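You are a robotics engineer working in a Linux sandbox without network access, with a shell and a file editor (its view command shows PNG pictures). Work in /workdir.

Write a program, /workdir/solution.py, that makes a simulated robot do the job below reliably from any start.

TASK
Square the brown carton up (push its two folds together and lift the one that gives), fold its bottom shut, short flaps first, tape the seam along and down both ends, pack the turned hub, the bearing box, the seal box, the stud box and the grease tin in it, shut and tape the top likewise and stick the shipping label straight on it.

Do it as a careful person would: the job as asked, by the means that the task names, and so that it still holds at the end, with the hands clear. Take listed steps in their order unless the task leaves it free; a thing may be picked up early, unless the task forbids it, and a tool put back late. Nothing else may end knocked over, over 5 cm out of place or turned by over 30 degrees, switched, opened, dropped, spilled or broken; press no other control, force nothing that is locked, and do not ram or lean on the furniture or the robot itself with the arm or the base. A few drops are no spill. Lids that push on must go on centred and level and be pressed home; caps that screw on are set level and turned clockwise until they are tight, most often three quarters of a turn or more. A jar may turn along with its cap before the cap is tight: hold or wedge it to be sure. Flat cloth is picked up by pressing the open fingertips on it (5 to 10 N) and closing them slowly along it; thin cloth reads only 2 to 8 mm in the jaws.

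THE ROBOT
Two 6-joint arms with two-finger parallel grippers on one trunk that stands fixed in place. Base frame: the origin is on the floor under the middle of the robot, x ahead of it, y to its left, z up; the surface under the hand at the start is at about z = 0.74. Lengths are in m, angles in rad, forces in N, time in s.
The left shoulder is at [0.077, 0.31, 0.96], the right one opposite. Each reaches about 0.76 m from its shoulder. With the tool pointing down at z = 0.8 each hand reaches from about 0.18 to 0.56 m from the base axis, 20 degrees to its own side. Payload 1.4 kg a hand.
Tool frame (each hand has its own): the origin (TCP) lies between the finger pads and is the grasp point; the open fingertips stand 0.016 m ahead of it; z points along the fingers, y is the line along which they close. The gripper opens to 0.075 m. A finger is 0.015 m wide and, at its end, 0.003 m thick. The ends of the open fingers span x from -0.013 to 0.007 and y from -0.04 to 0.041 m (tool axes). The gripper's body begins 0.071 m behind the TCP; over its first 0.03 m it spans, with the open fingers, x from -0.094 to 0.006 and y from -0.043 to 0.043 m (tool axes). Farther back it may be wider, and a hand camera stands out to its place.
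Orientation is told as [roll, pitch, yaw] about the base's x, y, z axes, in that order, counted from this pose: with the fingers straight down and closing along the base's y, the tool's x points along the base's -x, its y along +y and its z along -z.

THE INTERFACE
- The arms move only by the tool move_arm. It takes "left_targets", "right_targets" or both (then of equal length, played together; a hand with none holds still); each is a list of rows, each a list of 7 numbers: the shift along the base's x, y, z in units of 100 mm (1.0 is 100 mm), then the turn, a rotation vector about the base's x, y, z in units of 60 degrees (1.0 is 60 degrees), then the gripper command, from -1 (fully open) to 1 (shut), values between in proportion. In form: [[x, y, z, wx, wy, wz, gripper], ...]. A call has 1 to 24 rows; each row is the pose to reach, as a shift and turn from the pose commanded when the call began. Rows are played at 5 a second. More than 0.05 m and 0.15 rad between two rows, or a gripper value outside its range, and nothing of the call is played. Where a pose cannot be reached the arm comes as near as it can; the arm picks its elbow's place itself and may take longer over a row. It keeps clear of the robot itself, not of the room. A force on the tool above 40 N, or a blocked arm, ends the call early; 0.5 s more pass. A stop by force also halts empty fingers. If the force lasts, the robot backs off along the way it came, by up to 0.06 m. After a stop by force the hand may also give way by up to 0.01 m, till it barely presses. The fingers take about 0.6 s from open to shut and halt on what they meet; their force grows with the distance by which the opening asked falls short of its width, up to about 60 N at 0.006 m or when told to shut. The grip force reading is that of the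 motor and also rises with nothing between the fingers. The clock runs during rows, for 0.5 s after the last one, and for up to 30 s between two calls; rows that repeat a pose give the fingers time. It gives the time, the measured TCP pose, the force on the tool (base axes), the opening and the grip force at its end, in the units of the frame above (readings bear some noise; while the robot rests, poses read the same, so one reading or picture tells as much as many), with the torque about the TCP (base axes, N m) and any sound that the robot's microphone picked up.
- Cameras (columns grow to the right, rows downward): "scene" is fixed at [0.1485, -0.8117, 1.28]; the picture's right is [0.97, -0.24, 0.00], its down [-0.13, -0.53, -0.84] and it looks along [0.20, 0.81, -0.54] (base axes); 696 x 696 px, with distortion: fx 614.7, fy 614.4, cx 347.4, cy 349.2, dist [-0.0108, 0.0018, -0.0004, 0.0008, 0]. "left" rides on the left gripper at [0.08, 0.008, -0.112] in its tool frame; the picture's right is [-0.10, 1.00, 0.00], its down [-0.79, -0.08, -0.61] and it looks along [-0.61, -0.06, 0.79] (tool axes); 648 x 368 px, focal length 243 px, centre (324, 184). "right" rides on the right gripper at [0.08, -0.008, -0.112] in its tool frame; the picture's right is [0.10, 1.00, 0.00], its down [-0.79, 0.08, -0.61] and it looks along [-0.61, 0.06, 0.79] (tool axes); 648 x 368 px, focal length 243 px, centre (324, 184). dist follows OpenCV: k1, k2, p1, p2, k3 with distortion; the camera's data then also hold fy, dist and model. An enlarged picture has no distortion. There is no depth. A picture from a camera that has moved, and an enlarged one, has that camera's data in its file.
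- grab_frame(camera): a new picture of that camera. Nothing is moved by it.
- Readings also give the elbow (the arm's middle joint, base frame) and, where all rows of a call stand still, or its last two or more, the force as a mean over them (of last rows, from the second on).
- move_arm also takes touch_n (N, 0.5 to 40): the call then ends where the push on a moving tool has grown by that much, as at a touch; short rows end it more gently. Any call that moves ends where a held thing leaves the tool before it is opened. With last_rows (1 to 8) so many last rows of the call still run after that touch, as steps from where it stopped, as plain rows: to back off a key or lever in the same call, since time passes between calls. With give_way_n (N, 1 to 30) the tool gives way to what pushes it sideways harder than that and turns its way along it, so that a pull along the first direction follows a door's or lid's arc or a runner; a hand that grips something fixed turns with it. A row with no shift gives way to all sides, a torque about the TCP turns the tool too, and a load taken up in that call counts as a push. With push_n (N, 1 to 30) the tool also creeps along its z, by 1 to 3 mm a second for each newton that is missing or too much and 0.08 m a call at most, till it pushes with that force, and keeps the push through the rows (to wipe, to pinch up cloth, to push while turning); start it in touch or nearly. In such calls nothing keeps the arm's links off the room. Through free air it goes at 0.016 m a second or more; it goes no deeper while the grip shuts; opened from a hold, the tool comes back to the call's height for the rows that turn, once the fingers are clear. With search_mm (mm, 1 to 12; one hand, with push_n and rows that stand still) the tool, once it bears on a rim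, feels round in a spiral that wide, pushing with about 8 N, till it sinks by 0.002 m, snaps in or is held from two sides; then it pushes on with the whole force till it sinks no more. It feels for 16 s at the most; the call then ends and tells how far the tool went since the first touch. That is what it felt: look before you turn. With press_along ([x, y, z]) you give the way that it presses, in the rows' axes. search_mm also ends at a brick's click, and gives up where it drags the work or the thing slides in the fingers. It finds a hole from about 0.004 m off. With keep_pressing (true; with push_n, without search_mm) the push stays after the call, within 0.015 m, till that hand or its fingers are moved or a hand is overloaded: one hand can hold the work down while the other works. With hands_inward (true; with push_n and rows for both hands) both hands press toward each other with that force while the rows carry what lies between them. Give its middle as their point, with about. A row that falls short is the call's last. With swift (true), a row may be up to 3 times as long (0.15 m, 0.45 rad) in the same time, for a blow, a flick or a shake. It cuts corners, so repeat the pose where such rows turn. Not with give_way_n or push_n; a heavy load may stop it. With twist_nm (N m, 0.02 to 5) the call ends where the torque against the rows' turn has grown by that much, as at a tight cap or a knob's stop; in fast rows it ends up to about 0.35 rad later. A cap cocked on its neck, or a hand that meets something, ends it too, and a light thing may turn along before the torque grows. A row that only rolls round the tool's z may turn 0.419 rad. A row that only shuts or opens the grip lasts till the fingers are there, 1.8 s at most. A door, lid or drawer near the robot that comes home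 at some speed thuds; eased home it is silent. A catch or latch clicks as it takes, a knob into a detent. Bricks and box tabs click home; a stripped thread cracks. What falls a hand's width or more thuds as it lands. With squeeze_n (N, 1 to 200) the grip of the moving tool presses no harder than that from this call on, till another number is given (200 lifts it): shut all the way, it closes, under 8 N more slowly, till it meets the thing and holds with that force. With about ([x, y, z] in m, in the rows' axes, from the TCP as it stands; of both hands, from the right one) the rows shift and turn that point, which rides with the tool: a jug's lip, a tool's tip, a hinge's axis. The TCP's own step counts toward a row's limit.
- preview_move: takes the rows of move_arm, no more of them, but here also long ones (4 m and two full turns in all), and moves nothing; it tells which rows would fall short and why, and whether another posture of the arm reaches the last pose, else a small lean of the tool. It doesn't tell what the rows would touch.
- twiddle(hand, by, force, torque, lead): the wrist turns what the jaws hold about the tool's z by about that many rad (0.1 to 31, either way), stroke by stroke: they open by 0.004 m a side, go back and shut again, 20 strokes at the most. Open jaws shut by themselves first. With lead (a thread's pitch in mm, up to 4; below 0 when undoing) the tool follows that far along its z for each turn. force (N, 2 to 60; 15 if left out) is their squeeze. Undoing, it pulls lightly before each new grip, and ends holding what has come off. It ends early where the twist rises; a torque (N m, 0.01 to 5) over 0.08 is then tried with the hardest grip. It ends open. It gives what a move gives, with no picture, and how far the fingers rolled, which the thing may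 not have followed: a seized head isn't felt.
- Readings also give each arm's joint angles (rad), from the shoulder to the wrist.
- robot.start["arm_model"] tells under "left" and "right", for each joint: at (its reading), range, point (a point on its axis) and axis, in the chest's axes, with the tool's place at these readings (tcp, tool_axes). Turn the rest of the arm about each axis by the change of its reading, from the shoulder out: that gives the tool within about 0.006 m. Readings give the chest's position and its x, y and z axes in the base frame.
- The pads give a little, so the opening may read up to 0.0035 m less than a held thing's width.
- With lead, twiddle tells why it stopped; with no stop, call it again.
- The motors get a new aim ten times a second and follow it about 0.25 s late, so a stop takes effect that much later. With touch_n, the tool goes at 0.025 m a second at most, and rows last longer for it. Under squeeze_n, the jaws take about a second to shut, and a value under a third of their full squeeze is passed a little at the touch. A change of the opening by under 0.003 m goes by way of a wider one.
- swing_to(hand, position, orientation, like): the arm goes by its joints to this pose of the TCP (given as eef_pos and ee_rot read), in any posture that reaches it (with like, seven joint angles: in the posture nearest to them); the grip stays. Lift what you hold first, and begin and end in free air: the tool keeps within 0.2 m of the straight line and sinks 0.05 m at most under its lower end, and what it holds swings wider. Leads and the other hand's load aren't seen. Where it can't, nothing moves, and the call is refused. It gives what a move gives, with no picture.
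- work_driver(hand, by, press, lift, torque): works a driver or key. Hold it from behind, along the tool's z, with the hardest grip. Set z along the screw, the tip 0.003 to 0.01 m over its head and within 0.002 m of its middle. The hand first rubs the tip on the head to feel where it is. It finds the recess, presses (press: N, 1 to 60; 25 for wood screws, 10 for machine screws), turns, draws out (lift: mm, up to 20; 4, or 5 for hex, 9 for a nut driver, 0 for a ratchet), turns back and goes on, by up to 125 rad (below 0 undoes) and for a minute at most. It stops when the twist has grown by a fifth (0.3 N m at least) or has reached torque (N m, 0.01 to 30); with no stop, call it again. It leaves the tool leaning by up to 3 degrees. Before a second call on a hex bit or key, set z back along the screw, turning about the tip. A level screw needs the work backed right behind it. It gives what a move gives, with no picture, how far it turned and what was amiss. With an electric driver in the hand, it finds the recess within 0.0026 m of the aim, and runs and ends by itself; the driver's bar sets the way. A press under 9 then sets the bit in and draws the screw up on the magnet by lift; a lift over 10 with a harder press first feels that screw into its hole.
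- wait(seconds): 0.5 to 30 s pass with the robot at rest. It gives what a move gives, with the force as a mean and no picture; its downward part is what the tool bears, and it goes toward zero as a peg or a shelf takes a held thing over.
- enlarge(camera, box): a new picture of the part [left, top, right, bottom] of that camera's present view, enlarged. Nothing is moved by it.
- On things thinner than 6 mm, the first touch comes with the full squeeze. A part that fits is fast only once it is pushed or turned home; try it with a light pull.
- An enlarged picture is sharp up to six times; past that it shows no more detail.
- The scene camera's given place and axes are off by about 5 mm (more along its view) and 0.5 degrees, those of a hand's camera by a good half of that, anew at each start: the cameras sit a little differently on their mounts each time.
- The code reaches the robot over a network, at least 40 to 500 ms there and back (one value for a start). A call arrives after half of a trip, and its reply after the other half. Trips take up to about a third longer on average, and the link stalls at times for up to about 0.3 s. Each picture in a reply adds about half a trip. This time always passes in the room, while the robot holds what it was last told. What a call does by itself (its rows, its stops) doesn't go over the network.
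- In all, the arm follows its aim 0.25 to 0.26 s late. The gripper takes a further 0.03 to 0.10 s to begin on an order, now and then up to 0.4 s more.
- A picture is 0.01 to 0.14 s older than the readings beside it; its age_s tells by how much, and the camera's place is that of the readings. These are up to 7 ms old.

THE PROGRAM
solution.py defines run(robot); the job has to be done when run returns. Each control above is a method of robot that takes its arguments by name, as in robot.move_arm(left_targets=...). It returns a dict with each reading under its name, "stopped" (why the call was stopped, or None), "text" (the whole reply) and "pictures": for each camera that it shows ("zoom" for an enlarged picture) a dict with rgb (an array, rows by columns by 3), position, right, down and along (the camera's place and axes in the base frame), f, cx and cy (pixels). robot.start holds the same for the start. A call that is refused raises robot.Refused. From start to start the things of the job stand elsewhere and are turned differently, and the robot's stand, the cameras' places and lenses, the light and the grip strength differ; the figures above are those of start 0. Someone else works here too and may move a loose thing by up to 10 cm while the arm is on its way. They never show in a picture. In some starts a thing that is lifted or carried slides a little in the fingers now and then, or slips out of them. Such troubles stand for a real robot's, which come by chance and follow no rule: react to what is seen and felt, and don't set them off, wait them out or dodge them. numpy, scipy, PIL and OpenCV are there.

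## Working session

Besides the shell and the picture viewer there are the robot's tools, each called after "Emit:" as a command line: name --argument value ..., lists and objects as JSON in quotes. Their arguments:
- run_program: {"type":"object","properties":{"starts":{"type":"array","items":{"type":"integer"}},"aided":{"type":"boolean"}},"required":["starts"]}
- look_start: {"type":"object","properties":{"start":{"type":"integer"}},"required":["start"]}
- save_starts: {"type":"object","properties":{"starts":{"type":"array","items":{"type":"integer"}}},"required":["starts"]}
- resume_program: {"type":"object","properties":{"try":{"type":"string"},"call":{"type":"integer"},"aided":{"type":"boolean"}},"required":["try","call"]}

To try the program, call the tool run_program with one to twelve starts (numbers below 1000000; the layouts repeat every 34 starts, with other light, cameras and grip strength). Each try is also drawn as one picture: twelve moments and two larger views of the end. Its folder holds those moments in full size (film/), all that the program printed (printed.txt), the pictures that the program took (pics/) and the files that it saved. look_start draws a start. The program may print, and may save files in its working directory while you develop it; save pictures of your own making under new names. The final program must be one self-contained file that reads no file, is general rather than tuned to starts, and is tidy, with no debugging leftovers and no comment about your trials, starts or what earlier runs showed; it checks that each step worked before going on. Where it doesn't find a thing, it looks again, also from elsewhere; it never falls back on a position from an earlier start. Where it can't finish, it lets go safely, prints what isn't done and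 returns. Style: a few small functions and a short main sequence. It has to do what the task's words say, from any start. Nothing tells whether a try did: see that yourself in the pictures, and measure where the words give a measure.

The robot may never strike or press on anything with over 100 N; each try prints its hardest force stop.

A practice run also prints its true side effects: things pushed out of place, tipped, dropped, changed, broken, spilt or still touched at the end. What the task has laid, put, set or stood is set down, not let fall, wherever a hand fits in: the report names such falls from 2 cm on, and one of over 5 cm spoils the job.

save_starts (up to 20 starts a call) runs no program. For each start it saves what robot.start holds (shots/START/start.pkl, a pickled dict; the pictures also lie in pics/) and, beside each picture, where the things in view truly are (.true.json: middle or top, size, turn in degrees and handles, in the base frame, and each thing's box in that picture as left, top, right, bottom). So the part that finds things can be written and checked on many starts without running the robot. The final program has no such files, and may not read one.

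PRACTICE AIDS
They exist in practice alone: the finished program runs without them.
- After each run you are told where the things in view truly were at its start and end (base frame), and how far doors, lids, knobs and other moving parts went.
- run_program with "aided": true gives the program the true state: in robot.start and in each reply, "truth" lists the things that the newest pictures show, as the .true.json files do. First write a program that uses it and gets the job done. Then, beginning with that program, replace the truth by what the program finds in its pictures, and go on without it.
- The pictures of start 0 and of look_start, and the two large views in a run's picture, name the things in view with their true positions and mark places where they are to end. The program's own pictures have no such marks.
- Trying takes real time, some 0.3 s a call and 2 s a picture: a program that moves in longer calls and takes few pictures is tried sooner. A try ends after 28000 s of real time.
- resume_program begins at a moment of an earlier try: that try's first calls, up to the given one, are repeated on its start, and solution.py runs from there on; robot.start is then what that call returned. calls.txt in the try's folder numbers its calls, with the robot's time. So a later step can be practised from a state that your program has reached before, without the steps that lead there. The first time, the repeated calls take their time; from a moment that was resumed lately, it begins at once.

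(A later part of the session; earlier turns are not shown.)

```bash
cd /workdir && wc -l dev/*.py && cat mk.sh sum.sh at.sh
```

```text
   298 dev/box.py
   273 dev/core.py
    82 dev/dbg.py
    35 dev/e.py
    15 dev/e1.py
    13 dev/e2.py
    19 dev/e_cal.py
    37 dev/e_long.py
    22 dev/e_prev.py
    24 dev/e_short.py
     6 dev/e_sq.py
    17 dev/e_survey.py
     8 dev/exp1.py
   229 dev/eyes.py
   162 dev/goods.py
    19 dev/ik.py
   125 dev/look.py
    79 dev/plan.py
   181 dev/rig.py
   111 dev/see.py
   101 dev/shapes.py
    74 dev/st.py
   166 dev/tape.py
    50 dev/truth.py
    18 dev/util.py
  2164 total
#!/bin/bash
# usage: mk.sh part...   (concatenates dev parts into solution.py)
cd /workdir/dev; cat core.py eyes.py rig.py shapes.py look.py see.py dbg.py "$@" > ../solution.py; python3 -m py_compile ../solution.py && python3 -m pyflakes ../solution.py 2>/dev/null | grep undefined; date
#!/bin/bash
# sum.sh starts...: compact trace of the last run of each start
cd /workdir; for s in "$@"; do d=$(ls -d runs/*start$s | tail -1); echo "--- $d"; grep -E "${G:-^(#|=|carry|fold|gun|lip|hook|note|shot|carton s|flat q|table|plan)|reach|heard|force|blocked|left the}" $d/trace.txt | grep -vE "${V:-^$}" | sed -E 's/hand out of reach, approached as far as the arm can://; s/np.float64//g' | cut -c1-${W:-150} | tail -${T:-200}; tail -${P:-3} $d/printed.txt | cut -c1-200; done
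#!/bin/bash
# at.sh run_dir_prefix : call numbers of checkpoints
cd /workdir; for d in runs/$1*; do echo -n "$(basename $d): "; grep "^=====" $d/trace.txt | while read a n t r; do t=${t#t=}; awk -v t=$t -v n=$n '$4=="wait" && ($2-t)^2<0.01 {printf "%s=%s ", n, $1}' $d/calls.txt; done; echo; done
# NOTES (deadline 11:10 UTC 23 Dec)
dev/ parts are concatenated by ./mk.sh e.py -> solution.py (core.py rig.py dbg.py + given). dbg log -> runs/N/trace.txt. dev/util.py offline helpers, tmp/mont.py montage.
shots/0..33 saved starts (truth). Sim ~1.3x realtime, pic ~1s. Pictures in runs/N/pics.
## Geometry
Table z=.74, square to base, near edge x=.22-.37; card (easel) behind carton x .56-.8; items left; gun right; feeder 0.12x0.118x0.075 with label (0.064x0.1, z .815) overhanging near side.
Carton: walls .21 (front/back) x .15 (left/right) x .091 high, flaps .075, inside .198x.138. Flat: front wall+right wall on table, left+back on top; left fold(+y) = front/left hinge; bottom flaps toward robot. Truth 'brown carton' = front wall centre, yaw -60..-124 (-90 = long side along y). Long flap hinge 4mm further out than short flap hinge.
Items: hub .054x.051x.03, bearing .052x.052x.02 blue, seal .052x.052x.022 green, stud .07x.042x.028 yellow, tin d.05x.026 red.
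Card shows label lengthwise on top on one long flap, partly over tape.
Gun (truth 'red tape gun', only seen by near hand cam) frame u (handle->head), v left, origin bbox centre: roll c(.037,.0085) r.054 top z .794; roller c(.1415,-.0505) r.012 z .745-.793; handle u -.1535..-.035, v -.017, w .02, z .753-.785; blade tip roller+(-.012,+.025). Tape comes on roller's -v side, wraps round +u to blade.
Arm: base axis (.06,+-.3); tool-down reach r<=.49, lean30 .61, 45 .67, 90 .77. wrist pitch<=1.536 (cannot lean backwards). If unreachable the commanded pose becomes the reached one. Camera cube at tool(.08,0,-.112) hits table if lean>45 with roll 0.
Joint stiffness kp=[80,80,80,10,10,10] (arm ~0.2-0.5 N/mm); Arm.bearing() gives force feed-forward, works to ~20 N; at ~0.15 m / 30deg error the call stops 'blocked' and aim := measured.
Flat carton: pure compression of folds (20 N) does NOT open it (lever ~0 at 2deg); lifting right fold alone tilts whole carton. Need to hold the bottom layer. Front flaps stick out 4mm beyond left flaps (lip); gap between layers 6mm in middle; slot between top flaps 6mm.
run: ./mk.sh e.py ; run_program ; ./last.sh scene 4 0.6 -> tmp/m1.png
SQUARING WORKS (runs/012_start7): left shut tip facing(0,30,-90) 7mm over table, advance against flap edge, press 10 N on front-flap lip (z after press ~= table reading if on lip, +8mm if on top); right shut tip facing(45,20) pushes fold 3-4 N and lifts by friction on arc r=.15.
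Gun weighs ~4.2 N (sags arm 40 mm), grip at u=-.055 w21.7 holds. start_no() in dbg lets one run_program call run several variants (start+34k = same layout).
```

```bash
cd /workdir && cat dev/core.py
```

```text
from collections import namedtuple
from contextlib import suppress
from copy import copy

import numpy as np
import cv2
from scipy.ndimage import map_coordinates, uniform_filter1d
from scipy.sparse.csgraph import shortest_path
from scipy.spatial import ConvexHull
from scipy.spatial.transform import Rotation as Rot

TABLE = 0.74
DOWN = np.diag([-1.0, 1.0, -1.0])
X, Y, Z = np.eye(3)
OPEN, SHUT = -1.0, 1.0
FINGERTIP, NO_LOAD = 0.016 * Z, (0.0, np.zeros(3))
Aim = namedtuple('Aim', 'at R grip push', defaults=(None, None, None, np.zeros(3)))
Block = namedtuple('Block', 'at R half')
GRID = np.mgrid[-1:1:7j, -1:1:5j, -1:1:3j].reshape(3, -1).T
STIFFNESS = np.array([80.0, 80.0, 80.0, 10.0, 10.0, 10.0])


def vec(*a):
    return np.array(a, float)


def unit(v):
    return np.asarray(v, float) / np.linalg.norm(v)


def turn(axis, degrees):
    return Rot.from_rotvec(unit(axis) * np.radians(degrees)).as_matrix()


def rotvec(matrix):
    return Rot.from_matrix(matrix).as_rotvec()


def facing(heading, lean, roll=0.0):
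    """Tool axes: fingers leaning from straight down toward a heading, rolled about themselves (degrees)."""
    return turn(Z, heading) @ turn(Y, -lean) @ turn(Z, roll) @ DOWN


def heading(v):
    return np.degrees(np.arctan2(v[1], v[0]))


def sincos(degrees):
    return np.sin(np.radians(degrees)), np.cos(np.radians(degrees))


def gap(balls, blocks):
    """The least distance between balls (x, y, z, radius) and blocks."""
    at, R, half = map(np.array, zip(*blocks))
    beyond = np.abs((balls[:, :3] - at[:, None]) @ R) - half[:, None]
    return float((np.linalg.norm(np.maximum(beyond, 0), axis=2) - balls[:, 3]).min())


def clearance(blocks, others):
    """The least distance between two sets of blocks."""
    dots = lambda some: np.pad(np.vstack([at + (GRID * half) @ R.T for at, R, half in some]), ((0, 0), (0, 1)))
    return min(gap(dots(blocks), others), gap(dots(others), blocks))


def best_of(choices, ease, enough):
    """The first choice that is easy enough, or else the easiest; and its ease."""
    best, found = -np.inf, None
    for choice in choices:
        least = enough
        for value in ease(choice):
            least = min(least, value)
            if least <= best:
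                break
        if least > best:
            best, found = least, choice
        if best >= enough:
            break
    return found, best


class Spot:
    """A place on the table with a heading: u runs along it (a), v to its left (n), z up."""

    def __init__(self, at, degrees):
        self.at, self.heading, self.R = vec(at[0], at[1], TABLE), float(degrees), turn(Z, degrees)
        self.a, self.n = self.R[:, 0], self.R[:, 1]

    def __call__(self, u=0.0, v=0.0, z=0.0):
        return self.at + self.R @ (u, v, z)

    def block(self, size, u=0.0, v=0.0):
        return Block(self(u, v, size[2] / 2), self.R, vec(*size) / 2)

    def moved(self, u=0.0, v=0.0, degrees=0.0):
        return Spot(self(u, v), self.heading + degrees)

    def off(self, other):
        """How far apart two spots are, counting a turn by what it does 0.1 m from the middle."""
        return np.linalg.norm(self.at - other.at) + 0.1 * np.linalg.norm(self.a - other.a)

    def toward(self, other, share):
        return Spot(self.at + share * (other.at - self.at), self.heading + share * (other.heading - self.heading))


def jaws(width):
    """Gripper command for an opening in metres."""
    return float(np.clip(1 - 2 * width / 0.075, -1, 1))


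def hand_balls(width):
    """Balls that fill a hand, in its own axes; the last two are the fingertips."""
    body = [(-0.044, 0, -0.167, 0.038), (-0.044, 0, -0.125, 0.034), (0.08, 0, -0.112, 0.019), (0.035, 0, -0.112, 0.012)]
    body += [(x, y, -0.086, 0.02) for x in (-0.077, -0.044, -0.011) for y in (-0.026, 0.026)]
    fingers = ((-0.06, 0.01, -0.06, 0.015), (-0.012, 0.01, -0.055, 0.016), (-0.03, 0.005, -0.03, 0.011),
               (-0.005, 0.003, -0.02, 0.011), (-0.003, -0.003, 0.009, 0.007))
    return np.array(body + [(x, side * (width / 2 + out), z, r) for x, out, z, r in fingers for side in (1, -1)])


class Arm:
    """One arm: its readings, the pose last commanded and its kinematics."""

    def __init__(self, name, start):
        self.name = name
        model = start['arm_model'][name]
        real = [0, 1, 3, 4, 5, 6]
        chest, axes = vec(*start['chest position']), np.array(start['chest axes']).T
        self.zero = np.array(model['at'])[real]
        self.limits = np.array(model['range'])[real]
        self.points = np.array(model['point'])[real] @ axes.T + chest
        self.axes = np.array([unit(a) for a in np.array(model['axis'])[real] @ axes.T])
        self.home = (axes @ model['tcp'] + chest,
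                     Rot.from_matrix(axes @ np.array(model['tool_axes']).T).as_matrix())
        self.shoulder = vec(*self.points[0, :2], self.points[1, 2])
        self.offset, self.shift = np.zeros(6), np.zeros(3)
        self.read(start)
        self.tip, self.load, self.held, self.trim = FINGERTIP, NO_LOAD, np.zeros((0, 4)), np.zeros(6)
        self.reset(jaws(self.width))

    def read(self, reply):
        get = lambda key: np.array(reply[self.name + '_' + key], float)
        self.told = get('eef_pos'), Rot.from_euler('xyz', get('ee_rot')).as_matrix() @ DOWN
        self.force, self.width = get('force'), float(get('width'))
        self.q = get('joint angles')[[0, 1, 3, 4, 5, 6]]
        self.p, self.R = self.turned(self.told[0] + self.shift, self.told[1], self.q, self.offset)

    def chain(self, q):
        """Tool pose, and each joint's point and axis, at these joint angles."""
        R, t, points, axes = np.eye(3), np.zeros(3), [], []
        for point, axis, angle in zip(self.points, self.axes, q - self.zero):
            points.append(R @ point + t)
            axes.append(R @ axis)
            step = cv2.Rodrigues(axis * angle)[0]
            t = t + R @ (point - step @ point)
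            R = R @ step
        return R @ self.home[0] + t, R @ self.home[1], np.array(points), np.array(axes)

    @property
    def ends(self):
        """The true angles at which the joints' readings reach their limits."""
        return self.limits + self.offset[:, None]

    def levers(self, q):
        """How the tool shifts and turns with each joint."""
        p, _, points, axes = self.chain(q)
        return np.cross(axes, p - points).T, axes.T

    def turned(self, p, R, q, by):
        """A pose near the joint angles q, after the joints have turned by so much."""
        (here, faced), (there, turned) = self.chain(q)[:2], self.chain(q + by)[:2]
        return p + there - here, turned @ faced.T @ R

    def solve(self, p, R):
        """Joint angles for a pose, and how far (rad) the nearest joint stays from its end."""
        x, z = R[:, 0], R[:, 2]
        wrist = p - 0.1665 * z - 0.0437 * x - self.shoulder
        swing = np.arctan2(wrist[1], wrist[0])
        out = vec(np.cos(swing), np.sin(swing), 0)
        pitch = np.arctan2(-z[2], z @ out)
        far, high = wrist @ out - 0.0738 * np.cos(pitch) - 0.02, wrist[2] + 0.0738 * np.sin(pitch)
        stretch = (far ** 2 + high ** 2 - 0.264 ** 2 - 0.2522 ** 2) / (2 * 0.264 * 0.2522)
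        bend = np.arccos(np.clip(stretch, -1, 1))
        upper = np.arctan2(high, far) + np.arctan2(0.2522 * np.sin(bend), 0.264 + 0.2522 * np.cos(bend))
        side = np.sin(pitch) * out + np.cos(pitch) * Z
        mirror = np.sign(self.axes[0, 2])
        q = vec(mirror * swing, np.pi / 2 - upper, bend + 0.2402, pitch + upper - bend - 0.2402,
                np.pi / 2 - mirror * np.arcsin(np.clip(z @ np.cross(Z, out), -1, 1)),
                mirror * np.arctan2(np.cross(x, side) @ z, -side @ x))
        room = min((q - self.ends[:, 0]).min(), (self.ends[:, 1] - q).min(), bend - self.offset[2] - 0.15)
        return q, float(room if stretch < 1 else 1 - stretch - 0.15)

    def balls(self, q, grip):
        """Balls that fill the arm and what it holds; the last two are the fingertips."""
        p, R, points, _ = self.chain(q)
        links = np.vstack([np.linspace(points[2], points[3], 5), np.linspace(points[3], points[4], 3)[1:]])
        hand = np.vstack([self.held, hand_balls(0.0375 * (1 - grip))])
        return np.vstack([np.c_[links, np.full(len(links), 0.04)], np.c_[p + hand[:, :3] @ R.T, hand[:, 3]]])

    def confined(self, q, margin=0.0):
        return np.clip(q, *(self.ends + (margin, -margin)).T)

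    def reachable(self, aim):
        """The aim with the tool turned as little as it takes to bring it within reach."""
        R = aim.R
        for _ in range(40):
            p = aim.at - R @ self.tip
            q, room = self.solve(p, R)
            if room >= 0.03:
                break
            if q[2] - self.offset[2] < 0.43:
                R = turn(np.cross(R[:, 2], aim.at - self.shoulder), 2) @ R
            else:
                R = self.chain(self.confined(q, 0.035))[1]
        return aim._replace(R=R)

    def tool(self, aim):
        """The tool's pose for an aim of the working tip."""
        return aim.at - aim.R @ self.tip, aim.R

    def command(self, aim):
        """The pose to command for an aim, allowing for the joints' offsets and how they give under load and push."""
        p, R = self.tool(aim)
        q = self.confined(self.solve(p, R)[0])
        points, axes = self.chain(q)[2:]
        loads = ((self.load[0] * Z, p + R @ self.load[1]), (aim.push, aim.at))
        torque = sum(np.cross(axes, at - points) @ force for force, at in loads)
        p, R = self.turned(p, R, q, self.confined(q + torque / STIFFNESS, 0.015) - self.offset - q)
        return p - self.shift + self.trim[:3], Rot.from_rotvec(self.trim[3:]).as_matrix() @ R

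    def work_with(self, tip, load=NO_LOAD, held=()):
        """From now on aims place this point of the tool; load is a weight and where it hangs, held its balls."""
        self.aim = self.aim._replace(at=self.aim.at + self.aim.R @ (tip - self.tip))
        self.tip, self.load, self.held = tip, load, np.reshape(held, (-1, 4))

    def reset(self, grip):
        self.aim, self.sent = Aim(self.at, self.R, grip), self.told

    @property
    def at(self):
        return self.p + self.R @ self.tip


class Camera:
    """A picture with the place of the camera that took it."""

    def __init__(self, picture):
        self.rgb = np.asarray(picture['rgb'])
        self.at = np.array(picture['position'], float)
        axes = np.array([picture[k] for k in ('right', 'down', 'along')], float).T
        self.R = Rot.from_matrix(axes).as_matrix()
        self.K = np.array([[picture['f'], 0, picture['cx']],
                           [0, picture.get('fy', picture['f']), picture['cy']], [0, 0, 1.0]])
        self.dist = np.array(picture.get('dist', np.zeros(5)), float)

    def project(self, points):
        points = np.asarray(points, float)
        c = (points.reshape(-1, 3) - self.at) @ self.R
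        x, y = (c[:, :2] / np.maximum(c[:, 2:], 1e-4)).T
        k1, k2, p1, p2, k3 = self.dist
        r2 = np.minimum(x * x + y * y, 4.0)
        gain = 1 + r2 * (k1 + r2 * (k2 + r2 * k3))
        u = x * gain + 2 * p1 * x * y + p2 * (r2 + 2 * x * x)
        v = y * gain + p1 * (r2 + 2 * y * y) + 2 * p2 * x * y
        uv = np.c_[u, v] * np.diag(self.K)[:2] + self.K[:2, 2] - 0.5
        return uv.reshape(points.shape[:-1] + (2,))

    def rays(self, pixels):
        pixels = np.asarray(pixels, float).reshape(-1, 1, 2) + 0.5
        flat = cv2.undistortPoints(pixels, self.K, self.dist).reshape(-1, 2)
        return np.c_[flat, np.ones(len(flat))] @ self.R.T

    def on_plane(self, pixels, z):
        rays = self.rays(pixels)
        return self.at + rays * ((z - self.at[2]) / rays[:, 2])[:, None]
```

```bash
cd /workdir && cat dev/rig.py
```

```text
class Stuck(Exception):
    """A step that cannot be done."""


class Upset(Stuck):
    """A step that went amiss and may be tried again."""


def blend(a, b, share):
    """The aim that share of the way from aim a to aim b."""
    R = Rot.from_rotvec(share * rotvec(b.R @ a.R.T)).as_matrix() @ a.R
    return Aim(a.at + share * (b.at - a.at), R, b.grip, a.push + share * (b.push - a.push))


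def after(last, aim):
    """An aim in which what was left out stays as it was."""
    return Aim(*(old if new is None else new for old, new in zip(last, aim)))


def steps_between(a, b, speed, spin):
    """How many rows it takes from one pose to another."""
    return int(np.ceil(5 * max(np.linalg.norm(b[0] - a[0]) / speed,
                               np.linalg.norm(rotvec(b[1] @ a[1].T)) / spin, 0.01)))


class Rig:
    """Both arms and the cameras."""

    def __init__(self, robot):
        self.robot = robot
        self.left, self.right = Arm('left', robot.start), Arm('right', robot.start)
        self.arms = (self.left, self.right)
        self.reply, self.eyes = robot.start, Eyes(robot, self.arms)
        self.blocks = {'table': Block(vec(0.6, 0, TABLE - 0.1), np.eye(3), vec(0.4, 1, 0.1)),
                       'bench': Block(vec(0, 0, 0.77), np.eye(3), vec(0.165, 0.48, 0.1))}

    def note(self, reply):
        self.reply = reply
        for arm in self.arms:
            arm.read(reply)
        return reply

    def play(self, aims, **options):
        """Play equally many aims for one or both arms as rows; a call that ends early is an upset."""
        rows, last = {arm: [] for arm in aims}, {arm: arm.sent for arm in aims}
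        for step in zip(*aims.values()):
            step = [arm.reachable(aim) for arm, aim in zip(aims, step)]
            sent = {arm: arm.command(aim) for arm, aim in zip(aims, step)}
            count = max(steps_between(last[arm], sent[arm], 0.245, 0.74) for arm in aims)
            for arm, aim in zip(aims, step):
                ends = [Aim(*pose, aim.grip, aim.push) for pose in (last[arm], sent[arm])]
                rows[arm] += [(blend(*ends, (k + 1) / count), aim) for k in range(count)]
            last = sent
        for first in range(0, len(rows[arm]), 24):
            targets = {arm.name + '_targets': [
                [*((row.at - arm.sent[0]) * 10).tolist(), *(rotvec(row.R @ arm.sent[1].T) / np.radians(60)).tolist(),
                 row.grip] for row, _ in part[first:first + 24]] for arm, part in rows.items()}
            reply = self.note(self.robot.move_arm(**targets, **options))
            for arm, part in rows.items():
                row, arm.aim = part[first:first + 24][-1]
                arm.sent = row[:2]
                self.trace(arm, reply)  # DEV
            trouble = reply['stopped'] or next((key for key in reply if 'out of reach' in key), None)
            if trouble:
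                for arm in rows:
                    self.relax(arm)
                raise Upset(trouble)

    def relax(self, arm):
        """Command an arm to stand where it is, so that the next rows start from a known pose."""
        with suppress(self.robot.Refused):
            angles = Rot.from_matrix(arm.told[1] @ DOWN).as_euler('xyz')
            told = arm.told
            self.note(self.robot.swing_to(hand=arm.name, position=arm.told[0].tolist(), orientation=angles.tolist(),
                                          like=np.insert(arm.q, 2, 0).tolist()))
        arm.reset(arm.aim.grip)
        arm.sent, arm.trim = told, np.zeros(6)
        self.trace(arm, self.reply)  # DEV

    def follow(self, paths, speed=0.2, spin=0.7, hold=0, **options):
        """Move arms together in straight lines through equally many aims each."""
        aims = {arm: [arm.aim] for arm in paths}
        for step in zip(*paths.values()):
            legs = {arm: (aims[arm][-1], after(aims[arm][-1], to)) for arm, to in zip(paths, step)}
            count = max(steps_between(arm.command(a), arm.command(b), speed, spin) for arm, (a, b) in legs.items())
            for arm, (a, b) in legs.items():
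                aims[arm] += [blend(a, b, (k + 1) / count) for k in range(count)]
        self.play({arm: part[1:] + part[-1:] * hold for arm, part in aims.items()}, **options)

    def others(self, but=()):
        return [block for name, block in self.blocks.items() if name not in but]

    def ease(self, arm, aim, blocks):
        """How freely an arm stands at an aim: the room of its joints (rad) or of its body (dm), whichever is less."""
        q, room = arm.solve(*arm.tool(aim))
        if room < 0:
            return room
        sent = arm.solve(*arm.command(aim))[0] if aim.push.any() else q - arm.offset
        return min(room, 10 * gap(arm.balls(q, aim.grip)[:-2], blocks), 10 * gap(arm.balls(sent, aim.grip), [self.blocks['bench']]))

    def easiest(self, arm, styles, aims, blocks, enough):
        """Of several styles, each of which gives some aims, the first easy enough or else the easiest; and its ease."""
        return best_of(styles, lambda style: (self.ease(arm, aim, blocks) for aim in aims(style)), enough)

    def partner(self, arm, margin=0.0):
        """Blocks that fill the other arm."""
        other = self.arms[arm is self.left]
        points = other.chain(other.q)[2]
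        balls = np.vstack([np.c_[np.linspace(points[1], points[2], 4)[:3], np.full(3, 0.04)],
                           other.balls(other.q, SHUT)[:len(other.held) + 17:2]])
        return [Block(ball[:3], np.eye(3), np.full(3, ball[3] + margin)) for ball in balls]

    def route(self, arm, goal, margin):
        """Joint angles that lead an arm round the known things and the other arm to a goal."""
        blocks = self.others() + self.partner(arm, margin)
        ends = (arm.aim, goal)
        vias = [arm.reachable(aim._replace(at=aim.at + up * Z - back * aim.R[:, 2]))
                for aim in ends for up, back in ((0.05, 0), (0.11, 0), (0.18, 0), (0.02, 0.06), (0.1, 0.08))]
        vias += [Aim(arm.shoulder + (x, y, 0.08), facing(np.degrees(np.arctan2(y, x)), 35))
                 for x, y in ((0.36, 0), (0.3, -0.2), (0.3, 0.2))]
        nodes = np.array([arm.confined(arm.solve(*arm.tool(aim))[0], 0.03) for aim in (*ends, *vias)])
        room = lambda q: gap(arm.balls(q, goal.grip), blocks)
        need = np.minimum([room(q) - 0.003 for q in nodes[:2]], 0.025)
        cost = np.linalg.norm((nodes[:, None] - nodes) * (2, 2, 2, 1, 1, 0.5), axis=2) + 0.2
        tried = set()
        while True:
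            before = shortest_path(cost, indices=1, return_predecessors=True)[1]
            way = [0]
            while way[-1] != 1:
                way.append(before[way[-1]])
            fresh = [leg for leg in zip(way, way[1:]) if leg not in tried]
            if not fresh:
                return nodes[way]
            for i, j in fresh:
                tried |= {(i, j), (j, i)}
                steps = np.linspace(nodes[i], nodes[j], int(cost[i, j] / 0.1) + 2)
                wanted = np.min([need[k] + 0.06 * np.linalg.norm(steps - nodes[k], axis=1) for k in (0, 1)], axis=0)
                lack = (np.minimum(wanted, 0.025) - [room(q) for q in steps]).max()
                cost[i, j] = cost[j, i] = cost[i, j] + 2000 * max(lack, 0)

    def travel(self, goals):
        """Move arms through free air, one after the other and by their joints, which keeps the way within reach."""
        goals = {arm: arm.reachable(after(arm.aim, goal)) for arm, goal in goals.items()}
        crowded = lambda arm: -gap(arm.balls(arm.solve(*arm.tool(goals[arm]))[0], SHUT), self.partner(arm))
        for arm in sorted(goals, key=crowded):
            goal = goals[arm]
            for margin in (0.01, 0.04, 0.07):
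                way = self.route(arm, goal, margin)
                poses = [arm.chain(q)[:2] for a, b in zip(way, way[1:])
                         for q in np.linspace(a, b, int(np.abs((b - a) * (1.4, 1.4, 1.4, 1, 1, 1)).max() / 0.13) + 2)[1:]]
                arm.trim = np.zeros(6)
                try:
                    self.play({arm: [Aim(p + R @ arm.tip, R, goal.grip) for p, R in poses[:-1]] + [goal]})
                    break
                except Upset as trouble:
                    if margin > 0.05 or 'out of reach' not in str(trouble):
                        raise

    def go(self, arm, at=None, R=None, grip=None, push=np.zeros(3), **options):
        self.follow({arm: [Aim(at, R, grip, push)]}, **options)

    def shift(self, arm, by, **options):
        self.go(arm, arm.aim.at + by, **options)

    def steer(self, arm, *ways):
        """Allow, in the next moves, for how far an arm has strayed along directions in which nothing holds it."""
        arm.trim = arm.trim + 0.7 * np.r_[sum(((arm.aim.at - arm.at) @ way) * way for way in ways), np.zeros(3)]

    def settle(self, *arms, within=0.0015, tries=3):
        """Take out sag and friction, so that arms in free air stand where they were sent."""
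        for _ in range(tries):
            off = {arm: np.r_[arm.tool(arm.aim)[0] - arm.p, rotvec(arm.aim.R @ arm.R.T)] for arm in arms}
            off = {arm: error for arm, error in off.items()
                   if np.linalg.norm(error[:3]) > within or np.linalg.norm(error[3:]) > 0.025}
            if not off:
                return
            for arm, error in off.items():
                arm.trim = arm.trim + 0.8 * error
            self.play({arm: [arm.aim] for arm in off})
```

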